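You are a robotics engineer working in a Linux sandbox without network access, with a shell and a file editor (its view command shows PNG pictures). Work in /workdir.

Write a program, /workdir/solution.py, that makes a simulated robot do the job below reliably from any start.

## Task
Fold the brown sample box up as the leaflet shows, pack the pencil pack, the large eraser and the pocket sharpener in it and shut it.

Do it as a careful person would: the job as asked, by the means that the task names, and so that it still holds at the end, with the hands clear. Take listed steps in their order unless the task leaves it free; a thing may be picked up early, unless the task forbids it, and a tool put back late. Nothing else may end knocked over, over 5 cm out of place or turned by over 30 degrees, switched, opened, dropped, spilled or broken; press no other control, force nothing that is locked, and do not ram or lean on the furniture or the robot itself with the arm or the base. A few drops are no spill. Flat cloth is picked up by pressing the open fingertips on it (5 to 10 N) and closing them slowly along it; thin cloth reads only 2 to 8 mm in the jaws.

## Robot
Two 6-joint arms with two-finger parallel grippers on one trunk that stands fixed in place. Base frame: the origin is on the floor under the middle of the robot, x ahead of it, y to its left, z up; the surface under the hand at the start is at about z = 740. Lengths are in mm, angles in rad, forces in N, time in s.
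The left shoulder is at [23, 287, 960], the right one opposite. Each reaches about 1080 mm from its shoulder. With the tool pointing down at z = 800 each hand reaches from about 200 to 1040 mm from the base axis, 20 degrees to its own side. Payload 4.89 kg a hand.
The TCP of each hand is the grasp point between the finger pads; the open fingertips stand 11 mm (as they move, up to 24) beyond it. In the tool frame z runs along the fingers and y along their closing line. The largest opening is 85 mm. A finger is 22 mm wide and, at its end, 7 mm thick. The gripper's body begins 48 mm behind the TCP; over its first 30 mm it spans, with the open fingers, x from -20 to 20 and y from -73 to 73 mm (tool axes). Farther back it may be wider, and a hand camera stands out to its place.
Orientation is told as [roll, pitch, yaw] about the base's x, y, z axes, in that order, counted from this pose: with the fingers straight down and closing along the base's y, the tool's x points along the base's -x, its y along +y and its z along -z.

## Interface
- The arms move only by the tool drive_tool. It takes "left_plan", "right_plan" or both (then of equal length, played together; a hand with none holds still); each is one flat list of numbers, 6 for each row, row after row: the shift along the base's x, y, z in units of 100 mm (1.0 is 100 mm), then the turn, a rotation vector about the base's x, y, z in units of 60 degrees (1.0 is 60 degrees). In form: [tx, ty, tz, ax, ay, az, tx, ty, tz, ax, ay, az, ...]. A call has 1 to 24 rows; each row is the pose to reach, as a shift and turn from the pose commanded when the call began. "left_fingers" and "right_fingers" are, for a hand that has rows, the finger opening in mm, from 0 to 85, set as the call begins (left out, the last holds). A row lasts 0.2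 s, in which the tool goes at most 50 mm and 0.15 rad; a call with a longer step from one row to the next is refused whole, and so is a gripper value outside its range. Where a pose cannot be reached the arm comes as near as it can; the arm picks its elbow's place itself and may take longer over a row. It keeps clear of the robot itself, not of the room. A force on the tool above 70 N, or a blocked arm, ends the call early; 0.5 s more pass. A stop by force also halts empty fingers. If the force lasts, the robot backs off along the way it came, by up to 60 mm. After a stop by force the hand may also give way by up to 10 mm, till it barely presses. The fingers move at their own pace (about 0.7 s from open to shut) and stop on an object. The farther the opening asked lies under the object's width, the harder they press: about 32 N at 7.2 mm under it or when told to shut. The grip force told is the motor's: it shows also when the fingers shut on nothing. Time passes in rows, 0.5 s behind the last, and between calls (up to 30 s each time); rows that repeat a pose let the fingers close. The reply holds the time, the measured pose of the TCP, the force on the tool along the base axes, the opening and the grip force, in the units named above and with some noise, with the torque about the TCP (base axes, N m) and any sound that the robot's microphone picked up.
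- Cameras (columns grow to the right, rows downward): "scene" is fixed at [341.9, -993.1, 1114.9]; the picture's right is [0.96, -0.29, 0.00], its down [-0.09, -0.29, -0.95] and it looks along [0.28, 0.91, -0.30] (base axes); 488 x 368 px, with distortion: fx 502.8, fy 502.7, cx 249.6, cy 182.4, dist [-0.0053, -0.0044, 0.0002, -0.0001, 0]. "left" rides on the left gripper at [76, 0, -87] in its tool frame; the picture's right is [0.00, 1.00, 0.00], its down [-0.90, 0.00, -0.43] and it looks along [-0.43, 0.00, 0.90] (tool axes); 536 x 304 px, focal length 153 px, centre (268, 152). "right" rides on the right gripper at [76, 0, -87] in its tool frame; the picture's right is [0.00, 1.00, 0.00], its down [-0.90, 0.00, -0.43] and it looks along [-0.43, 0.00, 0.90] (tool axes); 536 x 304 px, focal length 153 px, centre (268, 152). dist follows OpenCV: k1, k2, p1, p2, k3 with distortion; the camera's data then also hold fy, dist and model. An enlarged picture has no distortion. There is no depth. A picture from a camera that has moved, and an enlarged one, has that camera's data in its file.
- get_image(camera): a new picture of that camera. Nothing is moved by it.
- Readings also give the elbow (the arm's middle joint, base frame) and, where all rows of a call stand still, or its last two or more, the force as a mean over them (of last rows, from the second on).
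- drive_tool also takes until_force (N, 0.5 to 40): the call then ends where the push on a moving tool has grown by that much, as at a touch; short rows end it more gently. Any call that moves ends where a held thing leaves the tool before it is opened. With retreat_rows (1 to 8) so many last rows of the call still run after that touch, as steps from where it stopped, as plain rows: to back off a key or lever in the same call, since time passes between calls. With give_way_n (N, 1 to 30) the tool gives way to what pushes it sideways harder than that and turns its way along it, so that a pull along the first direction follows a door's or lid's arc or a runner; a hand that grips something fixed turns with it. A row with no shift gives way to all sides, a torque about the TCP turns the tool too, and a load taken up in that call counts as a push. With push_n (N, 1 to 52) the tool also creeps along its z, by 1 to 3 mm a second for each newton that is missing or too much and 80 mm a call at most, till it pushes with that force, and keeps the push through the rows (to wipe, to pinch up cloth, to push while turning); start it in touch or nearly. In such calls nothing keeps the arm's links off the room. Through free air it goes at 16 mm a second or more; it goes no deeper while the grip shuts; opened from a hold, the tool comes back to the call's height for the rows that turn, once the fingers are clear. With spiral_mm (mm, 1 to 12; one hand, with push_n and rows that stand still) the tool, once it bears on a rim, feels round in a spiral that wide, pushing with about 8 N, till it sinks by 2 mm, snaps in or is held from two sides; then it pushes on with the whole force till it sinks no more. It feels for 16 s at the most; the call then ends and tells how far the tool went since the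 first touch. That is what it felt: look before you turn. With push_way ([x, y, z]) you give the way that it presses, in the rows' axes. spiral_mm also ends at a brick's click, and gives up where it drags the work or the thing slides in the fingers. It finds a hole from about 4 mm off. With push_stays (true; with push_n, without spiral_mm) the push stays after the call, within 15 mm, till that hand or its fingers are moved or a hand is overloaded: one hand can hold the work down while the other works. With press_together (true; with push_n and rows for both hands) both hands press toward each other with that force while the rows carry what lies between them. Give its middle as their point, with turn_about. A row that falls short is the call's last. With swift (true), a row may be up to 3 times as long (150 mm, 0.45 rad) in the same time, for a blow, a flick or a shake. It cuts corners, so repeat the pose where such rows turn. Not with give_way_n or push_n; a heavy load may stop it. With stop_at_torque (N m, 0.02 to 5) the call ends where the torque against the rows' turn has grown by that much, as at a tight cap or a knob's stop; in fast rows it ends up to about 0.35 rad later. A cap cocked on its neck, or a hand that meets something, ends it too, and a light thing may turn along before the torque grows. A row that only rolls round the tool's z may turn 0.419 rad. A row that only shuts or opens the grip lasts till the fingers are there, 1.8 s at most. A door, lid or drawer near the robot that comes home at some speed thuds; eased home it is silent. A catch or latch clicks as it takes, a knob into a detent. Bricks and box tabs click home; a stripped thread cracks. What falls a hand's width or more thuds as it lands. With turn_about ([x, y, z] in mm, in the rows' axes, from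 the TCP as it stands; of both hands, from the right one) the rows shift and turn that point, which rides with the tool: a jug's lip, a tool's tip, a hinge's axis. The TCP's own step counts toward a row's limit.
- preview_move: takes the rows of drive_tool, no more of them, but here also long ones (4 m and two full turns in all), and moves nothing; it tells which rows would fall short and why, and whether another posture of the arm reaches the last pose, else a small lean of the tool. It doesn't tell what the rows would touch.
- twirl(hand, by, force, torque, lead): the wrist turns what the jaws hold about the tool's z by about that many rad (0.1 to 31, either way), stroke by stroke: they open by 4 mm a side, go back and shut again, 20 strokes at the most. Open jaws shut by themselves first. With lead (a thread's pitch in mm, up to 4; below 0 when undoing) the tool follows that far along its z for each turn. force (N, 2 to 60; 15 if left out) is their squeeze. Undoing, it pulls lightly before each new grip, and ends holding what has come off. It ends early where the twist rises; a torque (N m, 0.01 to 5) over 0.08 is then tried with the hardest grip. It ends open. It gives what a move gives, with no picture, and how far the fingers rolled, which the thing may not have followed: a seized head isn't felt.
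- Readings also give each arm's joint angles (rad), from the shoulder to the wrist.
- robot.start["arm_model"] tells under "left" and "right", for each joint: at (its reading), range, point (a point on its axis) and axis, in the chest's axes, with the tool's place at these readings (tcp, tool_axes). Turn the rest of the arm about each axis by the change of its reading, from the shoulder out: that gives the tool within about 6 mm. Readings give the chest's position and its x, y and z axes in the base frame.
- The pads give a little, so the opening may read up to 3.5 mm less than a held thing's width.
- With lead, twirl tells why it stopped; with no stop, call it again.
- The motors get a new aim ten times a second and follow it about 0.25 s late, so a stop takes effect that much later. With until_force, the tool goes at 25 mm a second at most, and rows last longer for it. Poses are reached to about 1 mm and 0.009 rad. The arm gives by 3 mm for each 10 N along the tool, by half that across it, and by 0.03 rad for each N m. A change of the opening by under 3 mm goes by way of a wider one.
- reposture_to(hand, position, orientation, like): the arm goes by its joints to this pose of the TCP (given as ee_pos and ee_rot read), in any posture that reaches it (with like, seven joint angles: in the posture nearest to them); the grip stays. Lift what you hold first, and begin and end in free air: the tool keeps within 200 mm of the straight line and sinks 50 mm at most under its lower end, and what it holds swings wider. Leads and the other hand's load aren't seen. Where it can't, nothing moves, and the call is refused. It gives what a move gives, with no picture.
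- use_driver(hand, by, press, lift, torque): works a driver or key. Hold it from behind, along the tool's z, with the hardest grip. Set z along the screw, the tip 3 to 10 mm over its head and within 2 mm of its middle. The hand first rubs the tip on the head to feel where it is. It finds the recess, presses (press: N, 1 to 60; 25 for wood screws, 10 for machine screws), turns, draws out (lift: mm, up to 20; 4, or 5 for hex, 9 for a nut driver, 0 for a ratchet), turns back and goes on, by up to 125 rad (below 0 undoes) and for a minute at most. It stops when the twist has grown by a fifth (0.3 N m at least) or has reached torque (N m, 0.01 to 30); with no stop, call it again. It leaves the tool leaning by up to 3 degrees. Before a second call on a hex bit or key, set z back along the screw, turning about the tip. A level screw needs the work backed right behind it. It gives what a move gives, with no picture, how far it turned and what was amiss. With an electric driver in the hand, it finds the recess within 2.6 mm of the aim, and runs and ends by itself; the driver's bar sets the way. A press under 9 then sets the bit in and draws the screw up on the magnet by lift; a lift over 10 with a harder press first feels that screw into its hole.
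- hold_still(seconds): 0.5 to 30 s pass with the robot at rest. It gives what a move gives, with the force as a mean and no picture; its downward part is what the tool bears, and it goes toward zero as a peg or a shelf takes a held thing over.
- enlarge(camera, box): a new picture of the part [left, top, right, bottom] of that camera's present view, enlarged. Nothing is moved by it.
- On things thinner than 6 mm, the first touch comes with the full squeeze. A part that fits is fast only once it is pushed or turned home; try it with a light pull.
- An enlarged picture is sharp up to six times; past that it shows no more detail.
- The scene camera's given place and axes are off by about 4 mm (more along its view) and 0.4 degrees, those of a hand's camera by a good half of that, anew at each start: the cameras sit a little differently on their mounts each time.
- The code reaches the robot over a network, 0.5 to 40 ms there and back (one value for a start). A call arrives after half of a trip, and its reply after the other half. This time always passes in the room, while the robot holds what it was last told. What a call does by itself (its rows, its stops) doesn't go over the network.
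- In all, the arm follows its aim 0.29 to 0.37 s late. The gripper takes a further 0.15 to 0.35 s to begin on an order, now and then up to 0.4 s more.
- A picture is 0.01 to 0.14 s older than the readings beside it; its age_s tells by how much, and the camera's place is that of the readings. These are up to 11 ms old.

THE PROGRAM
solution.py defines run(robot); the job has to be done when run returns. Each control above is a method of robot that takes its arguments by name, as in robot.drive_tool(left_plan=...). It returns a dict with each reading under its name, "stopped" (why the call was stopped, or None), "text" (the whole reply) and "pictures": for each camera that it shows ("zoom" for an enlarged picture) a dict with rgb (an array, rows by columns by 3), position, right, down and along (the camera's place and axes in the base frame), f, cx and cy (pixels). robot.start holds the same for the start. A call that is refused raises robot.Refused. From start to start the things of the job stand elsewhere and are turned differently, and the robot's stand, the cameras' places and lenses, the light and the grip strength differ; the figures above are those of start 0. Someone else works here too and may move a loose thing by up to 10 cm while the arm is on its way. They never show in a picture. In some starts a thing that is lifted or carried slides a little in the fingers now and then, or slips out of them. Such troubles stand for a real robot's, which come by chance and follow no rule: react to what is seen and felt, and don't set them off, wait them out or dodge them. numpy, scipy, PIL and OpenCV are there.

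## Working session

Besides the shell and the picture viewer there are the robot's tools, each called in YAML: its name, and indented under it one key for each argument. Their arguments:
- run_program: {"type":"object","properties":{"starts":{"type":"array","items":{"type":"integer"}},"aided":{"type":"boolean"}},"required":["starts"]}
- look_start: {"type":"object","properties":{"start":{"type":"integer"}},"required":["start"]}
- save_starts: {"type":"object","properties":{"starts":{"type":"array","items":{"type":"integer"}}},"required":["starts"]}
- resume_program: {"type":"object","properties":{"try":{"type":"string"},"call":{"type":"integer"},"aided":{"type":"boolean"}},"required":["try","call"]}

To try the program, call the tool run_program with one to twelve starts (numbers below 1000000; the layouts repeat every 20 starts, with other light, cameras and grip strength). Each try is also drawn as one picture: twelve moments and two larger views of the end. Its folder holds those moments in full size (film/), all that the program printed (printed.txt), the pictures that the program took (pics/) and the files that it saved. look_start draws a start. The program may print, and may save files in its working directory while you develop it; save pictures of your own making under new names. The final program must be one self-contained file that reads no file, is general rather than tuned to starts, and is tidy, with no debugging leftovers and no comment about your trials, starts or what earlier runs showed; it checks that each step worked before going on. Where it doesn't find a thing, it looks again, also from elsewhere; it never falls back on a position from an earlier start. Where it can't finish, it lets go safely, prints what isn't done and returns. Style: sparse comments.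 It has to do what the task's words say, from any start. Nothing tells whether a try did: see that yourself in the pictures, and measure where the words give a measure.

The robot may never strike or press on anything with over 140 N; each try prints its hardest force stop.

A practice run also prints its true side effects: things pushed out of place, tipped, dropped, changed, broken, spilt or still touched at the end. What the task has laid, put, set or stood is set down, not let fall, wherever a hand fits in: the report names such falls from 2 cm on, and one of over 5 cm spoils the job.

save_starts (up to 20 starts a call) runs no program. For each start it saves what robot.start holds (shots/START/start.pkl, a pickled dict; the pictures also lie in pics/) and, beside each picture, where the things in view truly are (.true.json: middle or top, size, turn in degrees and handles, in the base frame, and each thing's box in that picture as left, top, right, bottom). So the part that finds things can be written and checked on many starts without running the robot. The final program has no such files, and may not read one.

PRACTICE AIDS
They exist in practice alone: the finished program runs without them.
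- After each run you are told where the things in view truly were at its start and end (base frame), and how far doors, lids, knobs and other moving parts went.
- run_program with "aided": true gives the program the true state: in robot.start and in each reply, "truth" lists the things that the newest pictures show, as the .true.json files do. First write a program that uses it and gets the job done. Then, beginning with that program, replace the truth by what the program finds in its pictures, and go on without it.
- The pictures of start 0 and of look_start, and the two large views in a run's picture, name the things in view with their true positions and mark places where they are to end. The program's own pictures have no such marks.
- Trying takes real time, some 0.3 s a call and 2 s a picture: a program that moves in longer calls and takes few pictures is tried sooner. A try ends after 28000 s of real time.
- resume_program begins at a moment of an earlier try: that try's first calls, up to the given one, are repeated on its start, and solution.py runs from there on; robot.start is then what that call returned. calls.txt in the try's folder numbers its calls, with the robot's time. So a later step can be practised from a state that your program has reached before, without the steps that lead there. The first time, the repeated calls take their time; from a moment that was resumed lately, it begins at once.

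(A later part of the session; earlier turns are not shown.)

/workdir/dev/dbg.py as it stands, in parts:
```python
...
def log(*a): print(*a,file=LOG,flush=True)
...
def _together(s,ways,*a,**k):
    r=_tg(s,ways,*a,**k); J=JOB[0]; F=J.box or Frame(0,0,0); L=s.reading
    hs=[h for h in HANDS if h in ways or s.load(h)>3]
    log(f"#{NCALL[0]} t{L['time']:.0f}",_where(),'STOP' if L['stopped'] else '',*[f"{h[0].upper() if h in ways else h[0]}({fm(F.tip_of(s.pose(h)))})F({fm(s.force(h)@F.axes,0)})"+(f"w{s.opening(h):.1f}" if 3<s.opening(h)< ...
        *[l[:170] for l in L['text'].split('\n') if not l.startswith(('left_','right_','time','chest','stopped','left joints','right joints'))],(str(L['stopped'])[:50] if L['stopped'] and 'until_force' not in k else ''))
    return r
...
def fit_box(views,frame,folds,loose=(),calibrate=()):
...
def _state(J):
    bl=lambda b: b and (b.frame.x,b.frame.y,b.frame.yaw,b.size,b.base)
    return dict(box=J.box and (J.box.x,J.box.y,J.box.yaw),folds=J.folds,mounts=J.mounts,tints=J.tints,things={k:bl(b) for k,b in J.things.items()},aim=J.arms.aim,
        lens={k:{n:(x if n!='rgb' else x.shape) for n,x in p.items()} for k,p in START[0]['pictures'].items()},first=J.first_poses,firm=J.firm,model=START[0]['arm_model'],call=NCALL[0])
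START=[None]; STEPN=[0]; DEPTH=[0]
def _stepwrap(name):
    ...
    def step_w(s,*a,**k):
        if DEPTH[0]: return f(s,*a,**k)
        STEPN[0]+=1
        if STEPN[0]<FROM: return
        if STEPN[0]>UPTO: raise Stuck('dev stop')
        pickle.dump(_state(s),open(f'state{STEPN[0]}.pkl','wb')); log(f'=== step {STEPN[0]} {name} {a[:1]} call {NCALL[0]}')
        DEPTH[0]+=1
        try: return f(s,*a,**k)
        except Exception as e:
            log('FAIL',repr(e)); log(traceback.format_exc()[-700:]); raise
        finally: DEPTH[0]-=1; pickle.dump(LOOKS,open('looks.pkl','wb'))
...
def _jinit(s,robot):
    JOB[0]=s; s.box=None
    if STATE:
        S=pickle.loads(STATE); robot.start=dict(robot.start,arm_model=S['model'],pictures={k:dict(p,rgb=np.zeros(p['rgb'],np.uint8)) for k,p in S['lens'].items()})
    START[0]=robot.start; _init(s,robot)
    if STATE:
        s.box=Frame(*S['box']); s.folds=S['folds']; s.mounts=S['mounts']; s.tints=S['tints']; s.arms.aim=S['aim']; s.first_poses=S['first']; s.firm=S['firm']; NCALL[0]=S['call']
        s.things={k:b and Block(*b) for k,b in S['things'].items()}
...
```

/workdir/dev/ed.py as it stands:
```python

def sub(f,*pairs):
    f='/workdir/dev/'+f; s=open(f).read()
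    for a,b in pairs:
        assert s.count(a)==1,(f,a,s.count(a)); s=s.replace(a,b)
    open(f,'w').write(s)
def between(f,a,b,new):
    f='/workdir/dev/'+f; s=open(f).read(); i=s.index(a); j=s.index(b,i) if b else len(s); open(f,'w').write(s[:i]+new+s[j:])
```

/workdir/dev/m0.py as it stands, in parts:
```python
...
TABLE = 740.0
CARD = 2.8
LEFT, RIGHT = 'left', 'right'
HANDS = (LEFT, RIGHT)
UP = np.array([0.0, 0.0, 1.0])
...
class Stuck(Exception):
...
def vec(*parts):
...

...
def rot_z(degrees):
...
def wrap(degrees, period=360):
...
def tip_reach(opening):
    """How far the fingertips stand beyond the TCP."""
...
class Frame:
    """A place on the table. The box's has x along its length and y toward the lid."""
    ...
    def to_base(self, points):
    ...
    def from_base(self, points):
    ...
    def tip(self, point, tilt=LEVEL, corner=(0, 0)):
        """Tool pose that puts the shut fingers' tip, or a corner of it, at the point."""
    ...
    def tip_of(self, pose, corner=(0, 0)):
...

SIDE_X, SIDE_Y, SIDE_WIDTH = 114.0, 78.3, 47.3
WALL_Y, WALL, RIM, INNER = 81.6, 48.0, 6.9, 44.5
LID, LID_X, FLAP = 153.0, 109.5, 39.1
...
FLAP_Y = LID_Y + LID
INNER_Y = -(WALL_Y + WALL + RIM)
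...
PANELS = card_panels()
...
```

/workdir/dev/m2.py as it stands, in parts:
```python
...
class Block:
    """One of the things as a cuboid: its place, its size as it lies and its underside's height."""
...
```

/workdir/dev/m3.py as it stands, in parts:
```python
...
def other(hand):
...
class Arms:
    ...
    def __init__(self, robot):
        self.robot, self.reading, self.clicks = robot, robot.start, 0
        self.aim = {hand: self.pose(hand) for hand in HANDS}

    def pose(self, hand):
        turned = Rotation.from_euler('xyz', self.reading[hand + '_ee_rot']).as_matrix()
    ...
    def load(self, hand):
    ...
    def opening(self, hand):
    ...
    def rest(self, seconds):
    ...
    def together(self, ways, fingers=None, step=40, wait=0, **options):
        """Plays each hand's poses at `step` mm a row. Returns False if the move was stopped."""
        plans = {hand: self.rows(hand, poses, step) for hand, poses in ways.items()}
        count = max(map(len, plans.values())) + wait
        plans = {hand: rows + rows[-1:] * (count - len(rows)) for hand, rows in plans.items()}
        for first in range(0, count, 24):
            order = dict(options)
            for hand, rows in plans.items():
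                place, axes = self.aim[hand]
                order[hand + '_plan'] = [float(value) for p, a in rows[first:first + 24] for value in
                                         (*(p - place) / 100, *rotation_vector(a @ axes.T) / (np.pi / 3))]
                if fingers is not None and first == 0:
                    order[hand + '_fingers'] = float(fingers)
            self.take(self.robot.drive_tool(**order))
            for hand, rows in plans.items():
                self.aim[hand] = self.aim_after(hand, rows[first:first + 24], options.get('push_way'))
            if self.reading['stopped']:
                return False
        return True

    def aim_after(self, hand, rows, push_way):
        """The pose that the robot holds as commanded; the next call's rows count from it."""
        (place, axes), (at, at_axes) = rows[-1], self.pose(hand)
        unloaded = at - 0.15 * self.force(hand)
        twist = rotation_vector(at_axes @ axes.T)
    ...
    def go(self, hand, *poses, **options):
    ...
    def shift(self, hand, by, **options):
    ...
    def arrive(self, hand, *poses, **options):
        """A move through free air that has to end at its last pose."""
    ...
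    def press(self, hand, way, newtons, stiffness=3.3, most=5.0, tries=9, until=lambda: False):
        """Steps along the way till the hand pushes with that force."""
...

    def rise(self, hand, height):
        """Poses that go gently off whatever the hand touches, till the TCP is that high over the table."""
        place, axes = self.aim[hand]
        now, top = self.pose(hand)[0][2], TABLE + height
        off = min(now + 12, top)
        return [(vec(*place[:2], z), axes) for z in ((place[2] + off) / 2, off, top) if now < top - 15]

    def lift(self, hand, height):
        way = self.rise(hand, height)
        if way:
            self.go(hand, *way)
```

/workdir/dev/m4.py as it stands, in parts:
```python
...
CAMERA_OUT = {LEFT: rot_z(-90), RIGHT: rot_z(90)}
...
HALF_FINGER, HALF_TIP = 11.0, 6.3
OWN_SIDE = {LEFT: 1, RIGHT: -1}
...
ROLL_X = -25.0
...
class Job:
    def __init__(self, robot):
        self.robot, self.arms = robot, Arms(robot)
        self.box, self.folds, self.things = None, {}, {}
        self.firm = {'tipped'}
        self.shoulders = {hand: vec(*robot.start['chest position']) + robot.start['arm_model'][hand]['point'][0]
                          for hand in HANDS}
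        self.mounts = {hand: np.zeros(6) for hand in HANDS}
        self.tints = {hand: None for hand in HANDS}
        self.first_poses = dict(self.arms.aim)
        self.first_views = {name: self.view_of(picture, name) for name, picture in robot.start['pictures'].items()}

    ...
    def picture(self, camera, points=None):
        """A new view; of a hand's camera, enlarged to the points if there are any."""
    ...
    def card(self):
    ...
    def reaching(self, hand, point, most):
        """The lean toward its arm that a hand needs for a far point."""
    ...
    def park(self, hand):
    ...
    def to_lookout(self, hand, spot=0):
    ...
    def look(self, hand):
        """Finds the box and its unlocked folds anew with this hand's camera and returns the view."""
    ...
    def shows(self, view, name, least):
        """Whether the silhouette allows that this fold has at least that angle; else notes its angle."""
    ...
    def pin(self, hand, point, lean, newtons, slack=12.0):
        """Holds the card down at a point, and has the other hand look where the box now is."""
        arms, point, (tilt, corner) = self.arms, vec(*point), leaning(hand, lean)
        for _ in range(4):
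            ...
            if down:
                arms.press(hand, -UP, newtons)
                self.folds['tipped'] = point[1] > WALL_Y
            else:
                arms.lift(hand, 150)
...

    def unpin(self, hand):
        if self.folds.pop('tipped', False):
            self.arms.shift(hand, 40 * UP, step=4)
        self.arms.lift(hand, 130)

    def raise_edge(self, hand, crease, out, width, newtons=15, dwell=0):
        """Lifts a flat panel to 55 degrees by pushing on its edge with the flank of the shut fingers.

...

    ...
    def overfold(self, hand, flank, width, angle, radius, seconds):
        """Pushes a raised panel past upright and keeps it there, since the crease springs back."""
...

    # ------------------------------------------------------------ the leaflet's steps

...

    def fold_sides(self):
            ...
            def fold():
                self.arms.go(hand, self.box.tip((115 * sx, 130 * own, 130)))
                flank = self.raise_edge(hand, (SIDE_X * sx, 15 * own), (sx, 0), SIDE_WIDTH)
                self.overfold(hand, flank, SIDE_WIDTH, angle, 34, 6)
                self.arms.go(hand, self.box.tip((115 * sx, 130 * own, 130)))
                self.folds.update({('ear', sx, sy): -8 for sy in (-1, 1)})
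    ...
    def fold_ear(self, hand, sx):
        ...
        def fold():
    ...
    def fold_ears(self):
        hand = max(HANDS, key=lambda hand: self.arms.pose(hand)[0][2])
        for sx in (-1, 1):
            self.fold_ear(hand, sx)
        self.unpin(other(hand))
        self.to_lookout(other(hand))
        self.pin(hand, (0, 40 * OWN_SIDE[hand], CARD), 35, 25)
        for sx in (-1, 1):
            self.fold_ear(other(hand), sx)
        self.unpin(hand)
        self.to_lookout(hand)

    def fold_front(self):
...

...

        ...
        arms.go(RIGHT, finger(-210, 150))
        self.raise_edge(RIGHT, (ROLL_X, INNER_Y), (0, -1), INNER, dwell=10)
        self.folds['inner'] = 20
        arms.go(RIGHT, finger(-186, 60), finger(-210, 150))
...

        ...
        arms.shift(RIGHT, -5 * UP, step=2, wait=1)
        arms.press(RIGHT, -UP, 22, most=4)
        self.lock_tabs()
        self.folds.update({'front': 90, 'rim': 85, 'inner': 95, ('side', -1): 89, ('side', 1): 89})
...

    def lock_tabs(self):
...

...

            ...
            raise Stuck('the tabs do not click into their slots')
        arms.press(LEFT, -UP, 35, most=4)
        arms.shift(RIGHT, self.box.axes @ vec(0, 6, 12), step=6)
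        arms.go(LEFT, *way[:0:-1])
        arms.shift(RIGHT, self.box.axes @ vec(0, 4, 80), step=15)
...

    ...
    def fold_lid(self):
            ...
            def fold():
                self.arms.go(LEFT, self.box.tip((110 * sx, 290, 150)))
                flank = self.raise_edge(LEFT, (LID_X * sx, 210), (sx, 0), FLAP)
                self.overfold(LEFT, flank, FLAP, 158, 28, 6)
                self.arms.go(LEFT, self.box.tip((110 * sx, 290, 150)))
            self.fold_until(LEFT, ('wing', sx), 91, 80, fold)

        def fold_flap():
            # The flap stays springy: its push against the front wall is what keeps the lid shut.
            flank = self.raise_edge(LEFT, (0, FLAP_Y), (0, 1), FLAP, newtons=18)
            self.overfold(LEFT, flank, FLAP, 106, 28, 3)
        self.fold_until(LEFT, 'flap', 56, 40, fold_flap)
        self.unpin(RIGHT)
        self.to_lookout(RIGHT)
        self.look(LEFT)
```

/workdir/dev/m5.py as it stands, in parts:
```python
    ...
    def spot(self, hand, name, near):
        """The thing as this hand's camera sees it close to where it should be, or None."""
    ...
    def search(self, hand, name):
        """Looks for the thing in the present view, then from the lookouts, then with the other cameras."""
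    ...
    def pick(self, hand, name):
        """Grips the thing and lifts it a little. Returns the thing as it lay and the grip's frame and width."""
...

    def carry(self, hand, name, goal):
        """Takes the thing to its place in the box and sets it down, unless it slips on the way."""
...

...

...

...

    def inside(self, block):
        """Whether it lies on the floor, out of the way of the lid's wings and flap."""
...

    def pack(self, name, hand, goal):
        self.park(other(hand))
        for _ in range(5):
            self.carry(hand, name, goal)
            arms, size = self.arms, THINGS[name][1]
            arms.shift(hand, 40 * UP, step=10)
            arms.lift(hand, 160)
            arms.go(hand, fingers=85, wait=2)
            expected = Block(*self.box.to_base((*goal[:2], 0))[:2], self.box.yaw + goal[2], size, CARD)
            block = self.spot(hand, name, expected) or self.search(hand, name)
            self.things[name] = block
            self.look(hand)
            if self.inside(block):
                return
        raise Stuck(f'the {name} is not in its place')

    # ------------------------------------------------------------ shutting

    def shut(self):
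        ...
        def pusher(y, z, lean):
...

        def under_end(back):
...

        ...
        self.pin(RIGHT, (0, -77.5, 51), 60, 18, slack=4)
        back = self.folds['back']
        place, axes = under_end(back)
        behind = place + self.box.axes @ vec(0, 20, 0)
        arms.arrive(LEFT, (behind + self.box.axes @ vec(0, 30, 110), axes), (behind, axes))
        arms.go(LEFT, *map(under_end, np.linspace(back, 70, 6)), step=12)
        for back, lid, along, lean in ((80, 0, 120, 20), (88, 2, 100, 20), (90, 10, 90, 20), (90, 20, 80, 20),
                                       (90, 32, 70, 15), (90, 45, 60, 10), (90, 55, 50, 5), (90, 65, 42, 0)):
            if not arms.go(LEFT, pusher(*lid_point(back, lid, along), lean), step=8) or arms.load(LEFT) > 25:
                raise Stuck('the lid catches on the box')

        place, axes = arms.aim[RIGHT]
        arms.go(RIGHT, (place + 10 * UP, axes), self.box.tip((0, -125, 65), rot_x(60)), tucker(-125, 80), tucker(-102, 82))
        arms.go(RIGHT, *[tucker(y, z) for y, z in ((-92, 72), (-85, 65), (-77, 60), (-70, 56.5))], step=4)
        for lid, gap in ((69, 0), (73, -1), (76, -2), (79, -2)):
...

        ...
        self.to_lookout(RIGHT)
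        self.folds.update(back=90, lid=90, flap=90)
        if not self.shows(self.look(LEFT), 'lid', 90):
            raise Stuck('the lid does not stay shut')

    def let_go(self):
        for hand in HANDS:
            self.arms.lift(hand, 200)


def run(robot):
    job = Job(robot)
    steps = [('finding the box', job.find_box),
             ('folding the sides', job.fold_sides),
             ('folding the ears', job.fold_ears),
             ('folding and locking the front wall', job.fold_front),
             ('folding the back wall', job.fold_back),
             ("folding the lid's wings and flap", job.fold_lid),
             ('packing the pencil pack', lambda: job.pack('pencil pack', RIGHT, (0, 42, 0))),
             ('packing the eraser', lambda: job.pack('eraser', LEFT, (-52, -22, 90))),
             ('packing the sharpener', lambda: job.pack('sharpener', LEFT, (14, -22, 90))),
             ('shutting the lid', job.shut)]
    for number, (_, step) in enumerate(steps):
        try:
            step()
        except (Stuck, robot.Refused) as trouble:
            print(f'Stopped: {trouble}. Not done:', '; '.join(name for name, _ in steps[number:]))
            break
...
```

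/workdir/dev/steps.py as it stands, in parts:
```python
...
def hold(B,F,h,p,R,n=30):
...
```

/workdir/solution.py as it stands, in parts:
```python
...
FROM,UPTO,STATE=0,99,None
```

```bash
cd /workdir/dev; cp m4.py m4_old.txt; cp m5.py m5_old.txt; python3 - <<'E'
from ed import sub, between
sub('m3.py',
("""        self.aim = {hand: self.pose(hand) for hand in HANDS}
""","""        self.aim = {hand: self.pose(hand) for hand in HANDS}
        self.holding = {}
"""),
("""            if self.reading['stopped']:
                return False
        return True
""","""            if self.reading['stopped']:
                # A stop makes both hands give way, also one that holds the box down.
                for hand in set(self.holding) - set(ways):
                    self.aim[hand] = self.aim_after(hand, [self.aim[hand]], None)
                    self.press(hand, -UP, self.holding[hand])
                return False
        return True
"""),
("""    def rise(self, hand, height):
""","""    def hold(self, hand, newtons, most=5.0):
        self.holding[hand] = newtons
        self.press(hand, -UP, newtons, most=most)

    def rise(self, hand, height):
"""),
("""    def lift(self, hand, height):
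""","""    def lift(self, hand, height):
        self.holding.pop(hand, None)
"""))
sub('m4.py',
("                arms.press(hand, -UP, newtons)\n","                arms.hold(hand, newtons)\n"),
("        arms.press(RIGHT, -UP, 22, most=4)\n","        arms.hold(RIGHT, 22, most=4)\n"),
("""        arms.press(LEFT, -UP, 35, most=4)
        arms.shift(RIGHT,""","""        arms.press(LEFT, -UP, 35, most=4)
        del arms.holding[RIGHT]
        arms.shift(RIGHT,"""),
("""        self.firm = {'tipped'}
""","""        self.firm, self.done, self.carried = {'tipped'}, set(), {}
"""))
between('m4.py',"    def raise_edge(","    # ------------------------------------------------------------ the leaflet's steps",'''    def flank_at(self, hand, crease, out, width):
        """The function that places the flank of the shut fingers out from and over a crease."""
        out, (tilt, corner) = vec(*out, 0), (CAMERA_OUT[hand], (0, 0))
        if out[0]:
            tilt, corner = self.reaching(hand, vec(*crease, 0) + out * (width + 15), 30)
        return lambda distance, height: self.box.tip(vec(*crease, height) + out * (distance + HALF_FINGER), tilt, corner)

    def raise_edge(self, hand, flank, width, newtons=15, dwell=0):
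        """Lifts a flat panel to 55 degrees by pushing on its edge with the fingers' flank."""
        arms = self.arms
        for attempt in range(3):
            inward = flank(0, 0)[0] - flank(1, 0)[0]
            arms.arrive(hand, flank(width - 10, 90), flank(width - 10, 30))
            arms.go(hand, flank(width - 10, 7), flank(width + 4, 7), step=8)
            arms.go(hand, flank(width + 4, 2), flank(width + 4, -1), wait=1)
            for _ in range(3):
                height = (arms.pose(hand)[0] - flank(0, 0)[0])[2]
                if -0.6 < height < 0.35:
                    break
                arms.shift(hand, -UP * np.clip(height + 0.3 * (height > 0), -2, 2), wait=1)
            arms.shift(hand, 5 * inward, step=2, wait=1)
            if arms.press(hand, inward, newtons + 2 * attempt, stiffness=4.5, most=2.5):
                slid = (arms.pose(hand)[0] - flank(width, 0)[0]) @ inward
                self.box = Frame(*(self.box.origin + inward * np.clip(slid, -6, 6))[:2], self.box.yaw)
                (place, axes), radius = arms.aim[hand], width - 0.13 * newtons
                arc = [(place + radius * (inward * (1 - cos) + UP * sin), axes)
                       for cos, sin in map(cos_sin, np.linspace(0, 55, 10)[1:])]
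                arms.go(hand, *arc, wait=dwell)
                if arms.load(hand) > 2.5:
                    arms.go(hand, flank(width + 2, 0.8 * width), flank(width + 2, 4), step=15)
                    return
            arms.shift(hand, 8 * UP - 3 * inward)
            self.look(hand)
        raise Stuck('a panel keeps slipping off the fingers')

    def fold_panel(self, hand, name, place, angle, radius, seconds, newtons=15):
        """Raises a panel, pushes it past upright and keeps it there, since the crease springs back."""
        arms, (crease, out) = self.arms, PANELS[name][1:3]
        width = max(vec(*out) @ (vec(*corner) - crease) for corner in PANELS[name][3])
        flank = self.flank_at(hand, vec(*crease) + (0, place), out, width)
        if self.folds.get(name, 0) < 25:
            self.raise_edge(hand, flank, width, newtons)
        else:
            arms.arrive(hand, flank(width + 2, 90), flank(width + 2, 10))
        way = [flank(width * cos + CARD / 2 * sin, max(4, width * sin - 14))
               for cos, sin in map(cos_sin, range(10, 56, 9))]
        way += [flank(12, 0.82 * width - 14), flank(CARD / 2, 0.9 * radius)]
        way += [flank(radius * cos + CARD / 2 * sin, radius * sin + CARD / 2 * (1 - cos))
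                for cos, sin in map(cos_sin, np.linspace(105, angle, 4))]
        arms.go(hand, *way, step=15)
        arms.rest(seconds)
        arms.go(hand, flank(0, radius + 5), flank(22, radius + 5), flank(22, 90), step=20)

    def fold_until(self, hand, name, rests_at, least, fold):
        for _ in range(3):
            if name not in self.done:
                fold()
                self.folds[name] = rests_at
                if self.shows(self.look(hand), name, least):
                    self.done.add(name)
        if name not in self.done:
            raise Stuck(f'the fold {name} does not stay')

''')
sub('m4.py',
("""                flank = self.raise_edge(hand, (SIDE_X * sx, 15 * own), (sx, 0), SIDE_WIDTH)
                self.overfold(hand, flank, SIDE_WIDTH, angle, 34, 6)
""","""                self.fold_panel(hand, ('side', sx), 15 * own, angle, 34, 6)
"""),
("""        hand = max(HANDS, key=lambda hand: self.arms.pose(hand)[0][2])
        for sx in (-1, 1):
            self.fold_ear(hand, sx)
        self.unpin(other(hand))
        self.to_lookout(other(hand))
        self.pin(hand, (0, 40 * OWN_SIDE[hand], CARD), 35, 25)
        for sx in (-1, 1):
            self.fold_ear(other(hand), sx)
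        self.unpin(hand)
        self.to_lookout(hand)
""","""        for hand in sorted(HANDS, key=lambda hand: hand in self.arms.holding):
            holder = other(hand)
            if holder not in self.arms.holding:
                self.pin(holder, (0, 40 * OWN_SIDE[holder], CARD), 35, 25)
            for sx in (-1, 1):
                self.fold_ear(hand, sx)
            self.unpin(holder)
            self.to_lookout(holder)
"""),
("""        self.raise_edge(RIGHT, (ROLL_X, INNER_Y), (0, -1), INNER, dwell=10)
""","""        self.raise_edge(RIGHT, self.flank_at(RIGHT, (ROLL_X, INNER_Y), (0, -1), INNER), INNER, dwell=10)
"""),
("""                flank = self.raise_edge(LEFT, (LID_X * sx, 210), (sx, 0), FLAP)
                self.overfold(LEFT, flank, FLAP, 158, 28, 6)
""","""                self.fold_panel(LEFT, ('wing', sx), 210, 158, 28, 6)
"""),
("""
        def fold_flap():
            # The flap stays springy: its push against the front wall is what keeps the lid shut.
            flank = self.raise_edge(LEFT, (0, FLAP_Y), (0, 1), FLAP, newtons=18)
            self.overfold(LEFT, flank, FLAP, 106, 28, 3)
        self.fold_until(LEFT, 'flap', 56, 40, fold_flap)
""","""        # The flap stays springy: its push against the front wall is what keeps the lid shut.
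        self.fold_until(LEFT, 'flap', 56, 40, lambda: self.fold_panel(LEFT, 'flap', 0, 106, 28, 3, newtons=18))
"""))
sub('m0.py',("SIDE_X, SIDE_Y, SIDE_WIDTH = 114.0, 78.3, 47.3","SIDE_X, SIDE_Y = 114.0, 78.3"))
between('m5.py',"    def carry(","    def inside(",'''    def set_down(self, hand, frame, height, slack=np.inf):
        """Lowers the carried thing till it touches, and lets it go unless that is too high up."""
        arms = self.arms
        arms.go(hand, frame.tip((0, 0, height - 4)), step=4, until_force=7)
        if frame.tip_of(arms.pose(hand))[2] > height + slack:
            return False
        arms.go(hand, fingers=min(self.carried.pop(hand) + 10, 85), wait=4)
        arms.shift(hand, 40 * UP, step=10)
        return True

    def carry(self, hand, name, goal):
        """Takes the thing to its place in the box. Returns where it should now be and whether it was set down."""
        arms = self.arms
        block, grip, width = self.pick(hand, name)
        offset, turned = grip.from_base(block.frame.origin) * (1, 0, 0), block.frame.yaw - grip.yaw
        usual = -60 if hand == LEFT else 20
        yaw = usual + wrap(self.box.yaw + goal[2] - turned - usual, 180)
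        target = Frame(*(self.box.to_base((*goal[:2], 0)) - rot_z(yaw) @ offset)[:2], yaw)
        hang = 2.5 + tip_reach(width) - 24
        high = hang + max(self.card()[:, 2].max() - TABLE + 15 if hand == LEFT else 0, 72)

        for frame in (grip, target):
            arms.go(hand, frame.tip((0, 0, high)), step=20, wait=1)
            if arms.opening(hand) < width - 7:
                break
        if arms.opening(hand) < width - 7:
            del self.carried[hand]
            return None, False
        if self.set_down(hand, target, hang + CARD, slack=18):
            return Block(*target.to_base(offset)[:2], yaw + turned, block.size, CARD), arms.opening(hand) > 0
        # It met a wall: back to where it lay, for a fresh look and a fresh grip.
        arms.go(hand, target.tip((0, 0, high + 15)), grip.tip((0, 0, high + 15)), step=20)
        self.set_down(hand, grip, hang + block.base)
        return block, False

''')
between('m5.py',"    def pack(","    # ------------------------------------------------------------ shutting",'''    def pack(self, name, hand, goal):
        arms = self.arms
        self.park(other(hand))
        for attempt in range(8):
            expected, set_down = self.carry(hand, name, goal)
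            arms.lift(hand, 160)
            arms.go(hand, fingers=85, wait=2)
            block = expected and self.spot(hand, name, expected)
            self.look(hand)
            self.things[name] = block = block or self.search(hand, name)
            if self.inside(block) and (set_down or attempt > 3):
                return
        raise Stuck(f'the {name} is not in its place')

''')
E
grep -n "def pick" -A32 m5.py | tail -14
```

```text
68-            arms.go(hand, frame.tip((0, 0, low)), step=5, until_force=6)
69-            if frame.tip_of(arms.pose(hand))[2] < low + 6:
70-                arms.go(hand, fingers=0, wait=5)
71-                arms.go(hand, frame.tip((0, 0, low + 14)), step=5, wait=1)
72-                if abs(arms.opening(hand) - width + 1.5) < 5:
73-                    return block, frame, width
74-                arms.go(hand, frame.tip((0, 0, low + 1)), step=5)
75-                arms.go(hand, fingers=min(width + 14, 85), wait=4)
76-            arms.go(hand, frame.tip((0, 0, 135)), step=15)
77-        raise Stuck(f'the {name} cannot be gripped')
78-
79-    def set_down(self, hand, frame, height, slack=np.inf):
80-        """Lowers the carried thing till it touches, and lets it go unless that is too high up."""
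81-        arms = self.arms
```

```bash
cd /workdir/dev; python3 - <<'E'
from ed import sub, between
sub('m5.py',
("""                    return block, frame, width
""","""                    self.carried[hand] = width
                    return block, frame, width
"""),
("""            arms.go(hand, frame.tip((0, 0, high)), step=20, wait=1)
            if arms.opening(hand) < width - 7:
                break
        if arms.opening(hand) < width - 7:
            del self.carried[hand]
            return None, False
""","""            if not arms.go(hand, frame.tip((0, 0, high)), step=20, wait=1):
                arms.rest(1)
            if arms.opening(hand) < width - 7:
                del self.carried[hand]
                return None, False
"""),
("block.size, CARD), arms.opening(hand) > 0","block.size, CARD), True"),
("""        back = self.folds['back']
        place, axes = under_end(back)
        behind = place + self.box.axes @ vec(0, 20, 0)
        arms.arrive(LEFT, (behind + self.box.axes @ vec(0, 30, 110), axes), (behind, axes))
        arms.go(LEFT, *map(under_end, np.linspace(back, 70, 6)), step=12)
        for back, lid, along, lean in ((80, 0, 120, 20), (88, 2, 100, 20), (90, 10, 90, 20), (90, 20, 80, 20),
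                                       (90, 32, 70, 15), (90, 45, 60, 10), (90, 55, 50, 5), (90, 65, 42, 0)):
""","""        way = [(90, 10, 90, 20), (90, 20, 80, 20), (90, 32, 70, 15), (90, 45, 60, 10), (90, 55, 50, 5), (90, 65, 42, 0)]
        if self.folds['back'] < 30:
            place, axes = under_end(self.folds['back'])
            behind = place + self.box.axes @ vec(0, 20, 0)
            arms.arrive(LEFT, (behind + self.box.axes @ vec(0, 30, 110), axes), (behind, axes))
            arms.go(LEFT, *map(under_end, np.linspace(self.folds['back'], 70, 6)), step=12)
            way = [(80, 0, 120, 20), (88, 2, 100, 20)] + way
        else:
            arms.arrive(LEFT, pusher(230, 200, 20), pusher(200, 140, 20))
        self.folds.update(back=50, lid=48)
        for back, lid, along, lean in way:
"""),
("""        place, axes = arms.aim[RIGHT]
        arms.go(RIGHT, (place + 10""","""        place, axes = arms.aim[RIGHT]
        del arms.holding[RIGHT]
        arms.go(RIGHT, (place + 10"""),
("""        self.folds.update(back=90, lid=90, flap=90)
        if not self.shows(self.look(LEFT), 'lid', 90):
            raise Stuck('the lid does not stay shut')
""","""        view = self.picture(RIGHT, self.card())
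        guesses = ({**self.folds, 'back': back, 'lid': lid, 'flap': flap}
                   for back, lid, flap in ((89, 91, 88), (88, 80, 95), (52, 50, 62)))
        self.folds = max(guesses, key=lambda folds: fit_box([view], self.box, folds, ['back', 'lid'])[2])
        self.look(LEFT)
        if self.folds['back'] + self.folds['lid'] < 177:
            raise Stuck('the lid does not stay shut')
"""))
between('m5.py',"    def let_go(","def run(",'''    def let_go(self):
        for hand in list(self.carried):
            place, axes = self.arms.aim[hand]
            self.set_down(hand, Frame(*place[:2], np.degrees(np.arctan2(-axes[0, 1], axes[1, 1]))), 0)
        for hand in sorted(HANDS, key=lambda hand: hand in self.arms.holding):
            self.unpin(hand)
            self.arms.lift(hand, 200)

    def persist(self, step):
        for tries_left in (2, 1, 0):
            try:
                return step()
            except Stuck:
                if not tries_left or not self.things:
                    raise
            self.let_go()
            for hand in HANDS:
                self.park(hand)
            self.look(RIGHT)


''')
sub('m5.py',("            step()\n        except (Stuck, robot","            job.persist(step)\n        except (Stuck, robot"))
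sub('m4.py',("""        if self.folds.pop('tipped', False):
""","""        if hand in self.arms.holding and self.folds.pop('tipped', False):
"""))
sub('dbg.py',("""        if DEPTH[0]: return f(s,*a,**k)
        STEPN[0]+=1
""","""        if DEPTH[0]: return f(s,*a,**k)
        if LASTS[0]!=(name,a): STEPN[0]+=1; RETRY[0]=''
        else: RETRY[0]+='r'
        LASTS[0]=(name,a)
"""),
("if STEPN[0]>UPTO: raise Stuck('dev stop')","if STEPN[0]>UPTO: s.things={}; raise Stuck('dev stop')"),
("f'state{STEPN[0]}.pkl'","f'state{STEPN[0]}{RETRY[0]}.pkl'"),
("START=[None];","LASTS=[0]; RETRY=['']; START=[None];"),
("firm=J.firm,","firm=J.firm,done=J.done,holding=J.arms.holding,"),
("s.firm=S['firm'];","s.firm=S['firm']; s.done=S.get('done',set()); s.arms.holding=S.get('holding',{});"),
("log('FAIL',repr(e)); log(traceback.format_exc()[-700:]); raise","log('FAIL',repr(e)); isinstance(e,Stuck) or log(traceback.format_exc()[-700:]); raise"),
("'left joints','right joints'","'left joints','right joints','stops so far'"))
sub('B',("frm=int(a[1]); state=open(f'{d}/state{frm}.pkl'","frm=int(a[1].rstrip('r')); state=open(f'{d}/state{a[1]}.pkl'"))
E
cd ..; dev/B; python3 -m pyflakes solution.py 2>/dev/null | head; grep -h hardest runs/047_start26/log.txt | head -1 | cut -c60-
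```

```text
F(0,0,2) B-1.2,-0.5,-0.2/12 stops so far: 1, the hardest at 70 N stopped in row 4 (left hand): the force on the too
```

run_program:
  starts: [15,9,3,2]
  aided: true

```text
start 15: the program ran to its end; ended at 683 s after 368 calls; force stops 0; side effects: none; picture: runs/048_start15/film.png
truly, at the start (base frame, mm): brown sample box middle [581.0, 89.0, 741.0], turned -15.0 degrees; pencil pack middle [575.0, -313.0, 748.0], turned 36.0 degrees; brown sample box inside top [581.0, 91.0, 743.0], turned -15.0 degrees; large eraser middle [436.0, 435.0, 748.0], turned -168.0 degrees; pocket sharpener middle [650.0, 533.0, 749.0], turned 177.0 degrees; brown sample box inner wall middle [539.0, -66.0, 741.0], turned to -0.0 degrees (shut 90.0, open 0.0); brown sample box wall top middle [546.0, -40.0, 741.0], turned to -0.0 degrees (shut 90.0, open 0.0); brown sample box front wall middle [553.0, -13.0, 741.0], turned to -0.0 degrees (shut 90.0, open 0.0); brown sample box lid flap middle [660.0, 381.0, 741.0], turned to 0.0 degrees (shut 90.0, open 0.0); brown sample box right front ear middle [686.0, -51.0, 741.0], turned to -0.0 degrees (shut 90.0, open 0.0); brown sample box left lid wing middle [512.0, 324.0, 741.0], turned to 0.0 degrees (shut 90.0, open 0.0); green t-shirt middle [509.0, 743.0, 773.0]; brown sample box left front ear middle [419.0, 21.0, 741.0], turned to -0.0 degrees (shut 90.0, open 0.0); brown sample box lid middle [635.0, 288.0, 741.0], turned to 0.0 degrees (shut 90.0, open 0.0); brown sample box right side middle [714.0, 53.0, 741.0], turned to 0.0 degrees (shut 90.0, open 0.0); brown sample box left side middle [447.0, 125.0, 741.0], turned to 0.0 degrees (shut 90.0, open 0.0)
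truly, at the end (base frame, mm): brown sample box middle [580.0, 84.0, 741.0], turned -17.0 degrees; brown sample box inside top [581.0, 86.0, 743.0], turned -17.0 degrees; large eraser middle [523.0, 78.0, 751.0], turned 73.0 degrees; pocket sharpener middle [586.0, 62.0, 752.0], turned 73.0 degrees; brown sample box wall top middle [558.0, 9.0, 790.0], turned to 85.2 degrees (shut 90.0, open 0.0); brown sample box lid flap middle [560.0, 16.0, 770.0], turned to 87.1 degrees (shut 90.0, open 0.0); brown sample box front wall middle [557.0, 6.0, 766.0], turned to 89.5 degrees (shut 90.0, open 0.0); brown sample box inner wall middle [559.0, 12.0, 767.0], turned to 95.0 degrees (shut 90.0, open 0.0); brown sample box lid middle [582.0, 90.0, 789.0], turned to 91.6 degrees (shut 90.0, open 0.0); brown sample box left front ear middle [476.0, 34.0, 766.0], turned to 89.6 degrees (shut 90.0, open 0.0); brown sample box right front ear middle [639.0, -15.0, 766.0], turned to 89.6 degrees (shut 90.0, open 0.0); brown sample box left lid wing middle [477.0, 119.0, 771.0], turned to 92.6 degrees (shut 90.0, open 0.0); brown sample box right lid wing middle [686.0, 56.0, 771.0], turned to 91.5 degrees (shut 90.0, open 0.0); brown sample box left side middle [471.0, 117.0, 766.0], turned to 89.2 degrees (shut 90.0, open 0.0); brown sample box right side middle [690.0, 52.0, 766.0], turned to 89.2 degrees (shut 90.0, open 0.0); brown sample box back wall middle [604.0, 163.0, 766.0], turned to 88.4 degrees (shut 90.0, open 0.0)
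truly, parts that move: brown sample box inner wall turns from 90 (shut) to 0 (open) degrees: -0 at the start, -0.1 to 124.2 on the way, 95 at the end; brown sample box wall top turns from 90 (shut) to 0 (open) degrees: -0 at the start, -0 to 85.5 on the way, 85.2 at the end; brown sample box front wall turns from 90 (shut) to 0 (open) degrees: -0 at the start, -0.3 to 90.7 on the way, 89.5 at the end; brown sample box lid flap turns from 90 (shut) to 0 (open) degrees: 0 at the start, 0 to 102.3 on the way, 87.1 at the end; brown sample box right front ear turns from 90 (shut) to 0 (open) degrees: -0 at the start, -20.3 to 154.8 on the way, 89.6 at the end; brown sample box left lid wing turns from 90 (shut) to 0 (open) degrees: 0 at the start, 0 to 157.4 on the way, 92.6 at the end; brown sample box left front ear turns from 90 (shut) to 0 (open) degrees: -0 at the start, -18.7 to 159.1 on the way, 89.6 at the end; brown sample box lid turns from 90 (shut) to 0 (open) degrees: 0 at the start, -0.8 to 91.6 on the way, 91.6 at the end

start 9: the program ran to its end; ended at 660 s after 361 calls; force stops 0; side effects: none; picture: runs/048_start9/film.png
truly, at the start (base frame, mm): brown sample box middle [595.0, -208.0, 741.0], turned 22.0 degrees; pencil pack middle [619.0, -516.0, 748.0], turned 125.0 degrees; brown sample box inside top [594.0, -207.0, 743.0], turned 22.0 degrees; large eraser middle [505.0, 227.0, 748.0], turned 0.0 degrees; pocket sharpener middle [672.0, 182.0, 749.0], turned -167.0 degrees; brown sample box inner wall middle [653.0, -357.0, 741.0], turned to -0.0 degrees (shut 90.0, open 0.0); brown sample box wall top middle [643.0, -332.0, 741.0], turned to -0.0 degrees (shut 90.0, open 0.0); brown sample box left front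 ear middle [506.0, -359.0, 741.0], turned to -0.0 degrees (shut 90.0, open 0.0); brown sample box front wall middle [633.0, -307.0, 741.0], turned to -0.0 degrees (shut 90.0, open 0.0); brown sample box lid flap middle [484.0, 73.0, 741.0], turned to 0.0 degrees (shut 90.0, open 0.0); brown sample box left side middle [466.0, -259.0, 741.0], turned to 0.0 degrees (shut 90.0, open 0.0); brown sample box right lid wing middle [637.0, 33.0, 741.0], turned to 0.0 degrees (shut 90.0, open 0.0); brown sample box lid middle [519.0, -17.0, 741.0], turned to 0.0 degrees (shut 90.0, open 0.0); brown sample box right front ear middle [762.0, -258.0, 741.0], turned to -0.0 degrees (shut 90.0, open 0.0); brown sample box right back ear middle [684.0, -60.0, 741.0], turned to 0.0 degrees (shut 90.0, open 0.0); brown sample box back wall middle [556.0, -110.0, 741.0], turned to -0.0 degrees (shut 90.0, open 0.0)
truly, at the end (base frame, mm): brown sample box middle [601.0, -215.0, 741.0], turned 20.0 degrees; pencil pack middle [585.0, -175.0, 751.0], turned -160.0 degrees; brown sample box inside top [601.0, -214.0, 743.0], turned 20.0 degrees; large eraser middle [561.0, -254.0, 751.0], turned -70.0 degrees; pocket sharpener middle [621.0, -232.0, 752.0], turned 110.0 degrees; brown sample box wall top middle [628.0, -289.0, 790.0], turned to 85.7 degrees (shut 90.0, open 0.0); brown sample box lid flap middle [626.0, -282.0, 770.0], turned to 86.7 degrees (shut 90.0, open 0.0); brown sample box front wall middle [630.0, -292.0, 766.0], turned to 89.5 degrees (shut 90.0, open 0.0); brown sample box inner wall middle [627.0, -286.0, 766.0], turned to 94.7 degrees (shut 90.0, open 0.0); brown sample box lid middle [599.0, -209.0, 789.0], turned to 91.8 degrees (shut 90.0, open 0.0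); brown sample box left front ear middle [548.0, -318.0, 766.0], turned to 89.6 degrees (shut 90.0, open 0.0); brown sample box right front ear middle [708.0, -259.0, 766.0], turned to 89.6 degrees (shut 90.0, open 0.0); brown sample box left lid wing middle [497.0, -250.0, 771.0], turned to 88.7 degrees (shut 90.0, open 0.0); brown sample box right lid wing middle [704.0, -174.0, 771.0], turned to 87.7 degrees (shut 90.0, open 0.0); brown sample box left side middle [494.0, -255.0, 766.0], turned to 89.2 degrees (shut 90.0, open 0.0); brown sample box right side middle [709.0, -176.0, 766.0], turned to 89.2 degrees (shut 90.0, open 0.0)
truly, parts that move: brown sample box inner wall turns from 90 (shut) to 0 (open) degrees: -0 at the start, -0 to 124.6 on the way, 94.7 at the end; brown sample box wall top turns from 90 (shut) to 0 (open) degrees: -0 at the start, -0 to 85.8 on the way, 85.7 at the end; brown sample box left front ear turns from 90 (shut) to 0 (open) degrees: -0 at the start, -18.4 to 154 on the way, 89.6 at the end; brown sample box front wall turns from 90 (shut) to 0 (open) degrees: -0 at the start, -0.3 to 90.7 on the way, 89.5 at the end; brown sample box lid flap turns from 90 (shut) to 0 (open) degrees: 0 at the start, 0 to 103 on the way, 86.7 at the end; brown sample box left side turns from 90 (shut) to 0 (open) degrees: 0 at the start, 0 to 142.7 on the way, 89.2 at the end; brown sample box right lid wing turns from 90 (shut) to 0 (open) degrees: 0 at the start, 0 to 149.2 on the way, 87.7 at the end; brown sample box lid turns from 90 (shut) to 0 (open) degrees: 0 at the start, -1 to 91.8 on the way, 91.8 at the end

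start 3: the program ran to its end; ended at 673 s after 367 calls; force stops 3, the hardest at 70 N; side effects: none; picture: runs/048_start3/film.png
truly, at the start (base frame, mm): brown sample box middle [484.0, 117.0, 741.0], turned -1.0 degrees; pencil pack middle [521.0, -281.0, 748.0], turned -64.0 degrees; brown sample box inside top [484.0, 118.0, 743.0], turned -1.0 degrees; large eraser middle [353.0, 507.0, 748.0], turned -98.0 degrees; pocket sharpener middle [422.0, 539.0, 749.0], turned 161.0 degrees; brown sample box right front ear middle [620.0, 7.0, 741.0], turned to -0.0 degrees (shut 90.0, open 0.0); brown sample box front wall middle [482.0, 11.0, 741.0], turned to -0.0 degrees (shut 90.0, open 0.0); brown sample box wall top middle [482.0, -17.0, 741.0], turned to -0.0 degrees (shut 90.0, open 0.0); brown sample box inner wall middle [481.0, -43.0, 741.0], turned to -0.0 degrees (shut 90.0, open 0.0); leaflet middle [790.0, 59.0, 873.0], turned -93.0 degrees; brown sample box right side middle [622.0, 114.0, 741.0], turned to 0.0 degrees (shut 90.0, open 0.0); brown sample box lid flap middle [489.0, 419.0, 741.0], turned to 0.0 degrees (shut 90.0, open 0.0); brown sample box right back ear middle [624.0, 220.0, 741.0], turned to 0.0 degrees (shut 90.0, open 0.0); brown sample box back wall middle [486.0, 222.0, 741.0], turned to -0.0 degrees (shut 90.0, open 0.0); brown sample box left front ear middle [344.0, 12.0, 741.0], turned to -0.0 degrees (shut 90.0, open 0.0); green t-shirt middle [459.0, 743.0, 773.0]
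truly, at the end (base frame, mm): brown sample box middle [487.0, 115.0, 741.0], turned -3.0 degrees; brown sample box inside top [487.0, 117.0, 743.0], turned -3.0 degrees; large eraser middle [435.0, 96.0, 751.0], turned -93.0 degrees; pocket sharpener middle [499.0, 93.0, 752.0], turned 87.0 degrees; brown sample box wall top middle [483.0, 37.0, 790.0], turned to 83.6 degrees (shut 90.0, open 0.0); brown sample box lid flap middle [483.0, 44.0, 770.0], turned to 87.7 degrees (shut 90.0, open 0.0); brown sample box front wall middle [483.0, 33.0, 766.0], turned to 89.5 degrees (shut 90.0, open 0.0); brown sample box inner wall middle [483.0, 40.0, 767.0], turned to 96.2 degrees (shut 90.0, open 0.0); brown sample box lid middle [487.0, 121.0, 790.0], turned to 91.4 degrees (shut 90.0, open 0.0); brown sample box left front ear middle [398.0, 41.0, 766.0], turned to 89.6 degrees (shut 90.0, open 0.0); brown sample box right front ear middle [568.0, 32.0, 766.0], turned to 89.6 degrees (shut 90.0, open 0.0); brown sample box back wall middle [491.0, 197.0, 766.0], turned to 88.5 degrees (shut 90.0, open 0.0); brown sample box left lid wing middle [378.0, 123.0, 771.0], turned to 91.9 degrees (shut 90.0, open 0.0); brown sample box right lid wing middle [596.0, 113.0, 771.0], turned to 92.0 degrees (shut 90.0, open 0.0); brown sample box left side middle [373.0, 121.0, 766.0], turned to 89.1 degrees (shut 90.0, open 0.0); brown sample box right side middle [601.0, 109.0, 766.0], turned to 89.1 degrees (shut 90.0, open 0.0)
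truly, parts that move: brown sample box right front ear turns from 90 (shut) to 0 (open) degrees: -0 at the start, -28.2 to 157.1 on the way, 89.6 at the end; brown sample box front wall turns from 90 (shut) to 0 (open) degrees: -0 at the start, -0.3 to 90.7 on the way, 89.5 at the end; brown sample box wall top turns from 90 (shut) to 0 (open) degrees: -0 at the start, -0 to 84.2 on the way, 83.6 at the end; brown sample box inner wall turns from 90 (shut) to 0 (open) degrees: -0 at the start, -0.1 to 130 on the way, 96.2 at the end; brown sample box right side turns from 90 (shut) to 0 (open) degrees: 0 at the start, 0 to 146.9 on the way, 89.1 at the end; brown sample box lid flap turns from 90 (shut) to 0 (open) degrees: 0 at the start, 0 to 102.1 on the way, 87.7 at the end; brown sample box right back ear turns from 90 (shut) to 0 (open) degrees: 0 at the start, -28.2 to 158.5 on the way, 89.5 at the end; brown sample box back wall turns from 90 (shut) to 0 (open) degrees: -0 at the start, -1 to 90.5 on the way, 88.5 at the end

start 2: the program ran to its end; ended at 682 s after 361 calls; force stops 0; side effects: none; picture: runs/048_start2/film.png
truly, at the start (base frame, mm): brown sample box middle [649.0, -95.0, 741.0], turned 15.0 degrees; pencil pack middle [735.0, -382.0, 748.0], turned -60.0 degrees; brown sample box inside top [648.0, -93.0, 743.0], turned 15.0 degrees; large eraser middle [714.0, 289.0, 748.0], turned -96.0 degrees; pocket sharpener middle [889.0, 319.0, 749.0], turned -155.0 degrees; brown sample box right lid wing middle [716.0, 141.0, 741.0], turned to 0.0 degrees (shut 90.0, open 0.0); brown sample box lid flap middle [568.0, 197.0, 741.0], turned to 0.0 degrees (shut 90.0, open 0.0); brown sample box lid middle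 [594.0, 104.0, 741.0], turned to -0.0 degrees (shut 90.0, open 0.0); brown sample box wall top middle [684.0, -223.0, 741.0], turned to -0.0 degrees (shut 90.0, open 0.0); brown sample box front wall middle [677.0, -197.0, 741.0], turned to -0.0 degrees (shut 90.0, open 0.0); brown sample box inner wall middle [691.0, -249.0, 741.0], turned to -0.0 degrees (shut 90.0, open 0.0); brown sample box right back ear middle [754.0, 44.0, 741.0], turned to 0.0 degrees (shut 90.0, open 0.0); brown sample box left front ear middle [544.0, -235.0, 741.0], turned to -0.0 degrees (shut 90.0, open 0.0); brown sample box right front ear middle [810.0, -161.0, 741.0], turned to -0.0 degrees (shut 90.0, open 0.0); brown sample box left side middle [516.0, -131.0, 741.0], turned to 0.0 degrees (shut 90.0, open 0.0); brown sample box back wall middle [621.0, 7.0, 741.0], turned to -0.0 degrees (shut 90.0, open 0.0)
truly, at the end (base frame, mm): brown sample box middle [651.0, -98.0, 741.0], turned 15.0 degrees; brown sample box inside top [650.0, -96.0, 743.0], turned 15.0 degrees; large eraser middle [607.0, -133.0, 751.0], turned -75.0 degrees; pocket sharpener middle [669.0, -114.0, 752.0], turned 105.0 degrees; brown sample box wall top middle [671.0, -174.0, 790.0], turned to 86.0 degrees (shut 90.0, open 0.0); brown sample box lid flap middle [669.0, -166.0, 770.0], turned to 87.3 degrees (shut 90.0, open 0.0); brown sample box front wall middle [672.0, -177.0, 766.0], turned to 89.5 degrees (shut 90.0, open 0.0); brown sample box inner wall middle [670.0, -170.0, 766.0], turned to 94.3 degrees (shut 90.0, open 0.0); brown sample box lid middle [649.0, -92.0, 789.0], turned to 91.5 degrees (shut 90.0, open 0.0); brown sample box right front ear middle [753.0, -152.0, 766.0], turned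 to 89.6 degrees (shut 90.0, open 0.0); brown sample box right lid wing middle [756.0, -67.0, 771.0], turned to 90.0 degrees (shut 90.0, open 0.0); brown sample box back wall middle [630.0, -18.0, 766.0], turned to 88.6 degrees (shut 90.0, open 0.0); brown sample box left lid wing middle [544.0, -123.0, 771.0], turned to 91.4 degrees (shut 90.0, open 0.0); brown sample box right side middle [761.0, -68.0, 766.0], turned to 89.2 degrees (shut 90.0, open 0.0); brown sample box left side middle [540.0, -127.0, 766.0], turned to 89.2 degrees (shut 90.0, open 0.0); brown sample box right back ear middle [715.0, 1.0, 766.0], turned to 89.5 degrees (shut 90.0, open 0.0)
truly, parts that move: brown sample box right lid wing turns from 90 (shut) to 0 (open) degrees: 0 at the start, 0 to 153.5 on the way, 90 at the end; brown sample box lid flap turns from 90 (shut) to 0 (open) degrees: 0 at the start, 0 to 101.5 on the way, 87.3 at the end; brown sample box lid turns from 90 (shut) to 0 (open) degrees: -0 at the start, -0.6 to 91.5 on the way, 91.5 at the end; brown sample box wall top turns from 90 (shut) to 0 (open) degrees: -0 at the start, -0 to 86.2 on the way, 86 at the end; brown sample box front wall turns from 90 (shut) to 0 (open) degrees: -0 at the start, -0.3 to 90.7 on the way, 89.5 at the end; brown sample box inner wall turns from 90 (shut) to 0 (open) degrees: -0 at the start, -0.1 to 125 on the way, 94.3 at the end; brown sample box right back ear turns from 90 (shut) to 0 (open) degrees: 0 at the start, -23 to 156.5 on the way, 89.5 at the end; brown sample box left front ear turns from 90 (shut) to 0 (open) degrees: -0 at the start, -21.8 to 156.9 on the way, 89.6 at the end
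```

```bash
cd /workdir; dev/S 048
```

```text
## 048_start15 410 lines; 
END B+1.8,-1.2,-0.4 fw=90 iw=95 lfe=90 llw=93 ls=89 lid=92 lf=87 rfe=90 rlw=92 rs=89 wt=85
  calls/maxF 1:3/1 2:36/32 3:32/30 4:64/35 5:35/28 6:60/34 7:15/1 8:15/1 9:15/1 10:36/28
## 048_start2 397 lines; 
END B-0.1,+3.1,-0.0 bw=89 fw=90 iw=94 lfe=90 llw=91 lid=92 lf=87 rfe=90 rlw=90 rs=89 wt=86
  calls/maxF 1:4/1 2:36/34 3:32/33 4:72/36 5:34/30 6:52/37 7:15/2 8:15/2 9:15/2 10:34/27
## 048_start3 405 lines; 
END B-0.0,+0.5,+0.1 bw=88 fw=90 iw=96 lfe=90 llw=92 ls=89 lid=91 lf=88 rfe=90 rlw=92 wt=84
  calls/maxF 1:3/1 2:49/37 3:31/32 4:65/35 5:33/33 6:55/34 7:15/2 8:15/1 9:15/2 10:35/26
## 048_start9 397 lines; 
END B+0.2,+12.1,-0.3 fw=90 iw=95 lfe=90 llw=89 ls=89 lid=92 lf=87 rfe=90 rlw=88 rs=89 wt=86
  calls/maxF 1:3/1 2:35/34 3:31/34 4:72/36 5:33/27 6:52/34 7:16/6 8:15/6 9:15/10 10:34/28
```

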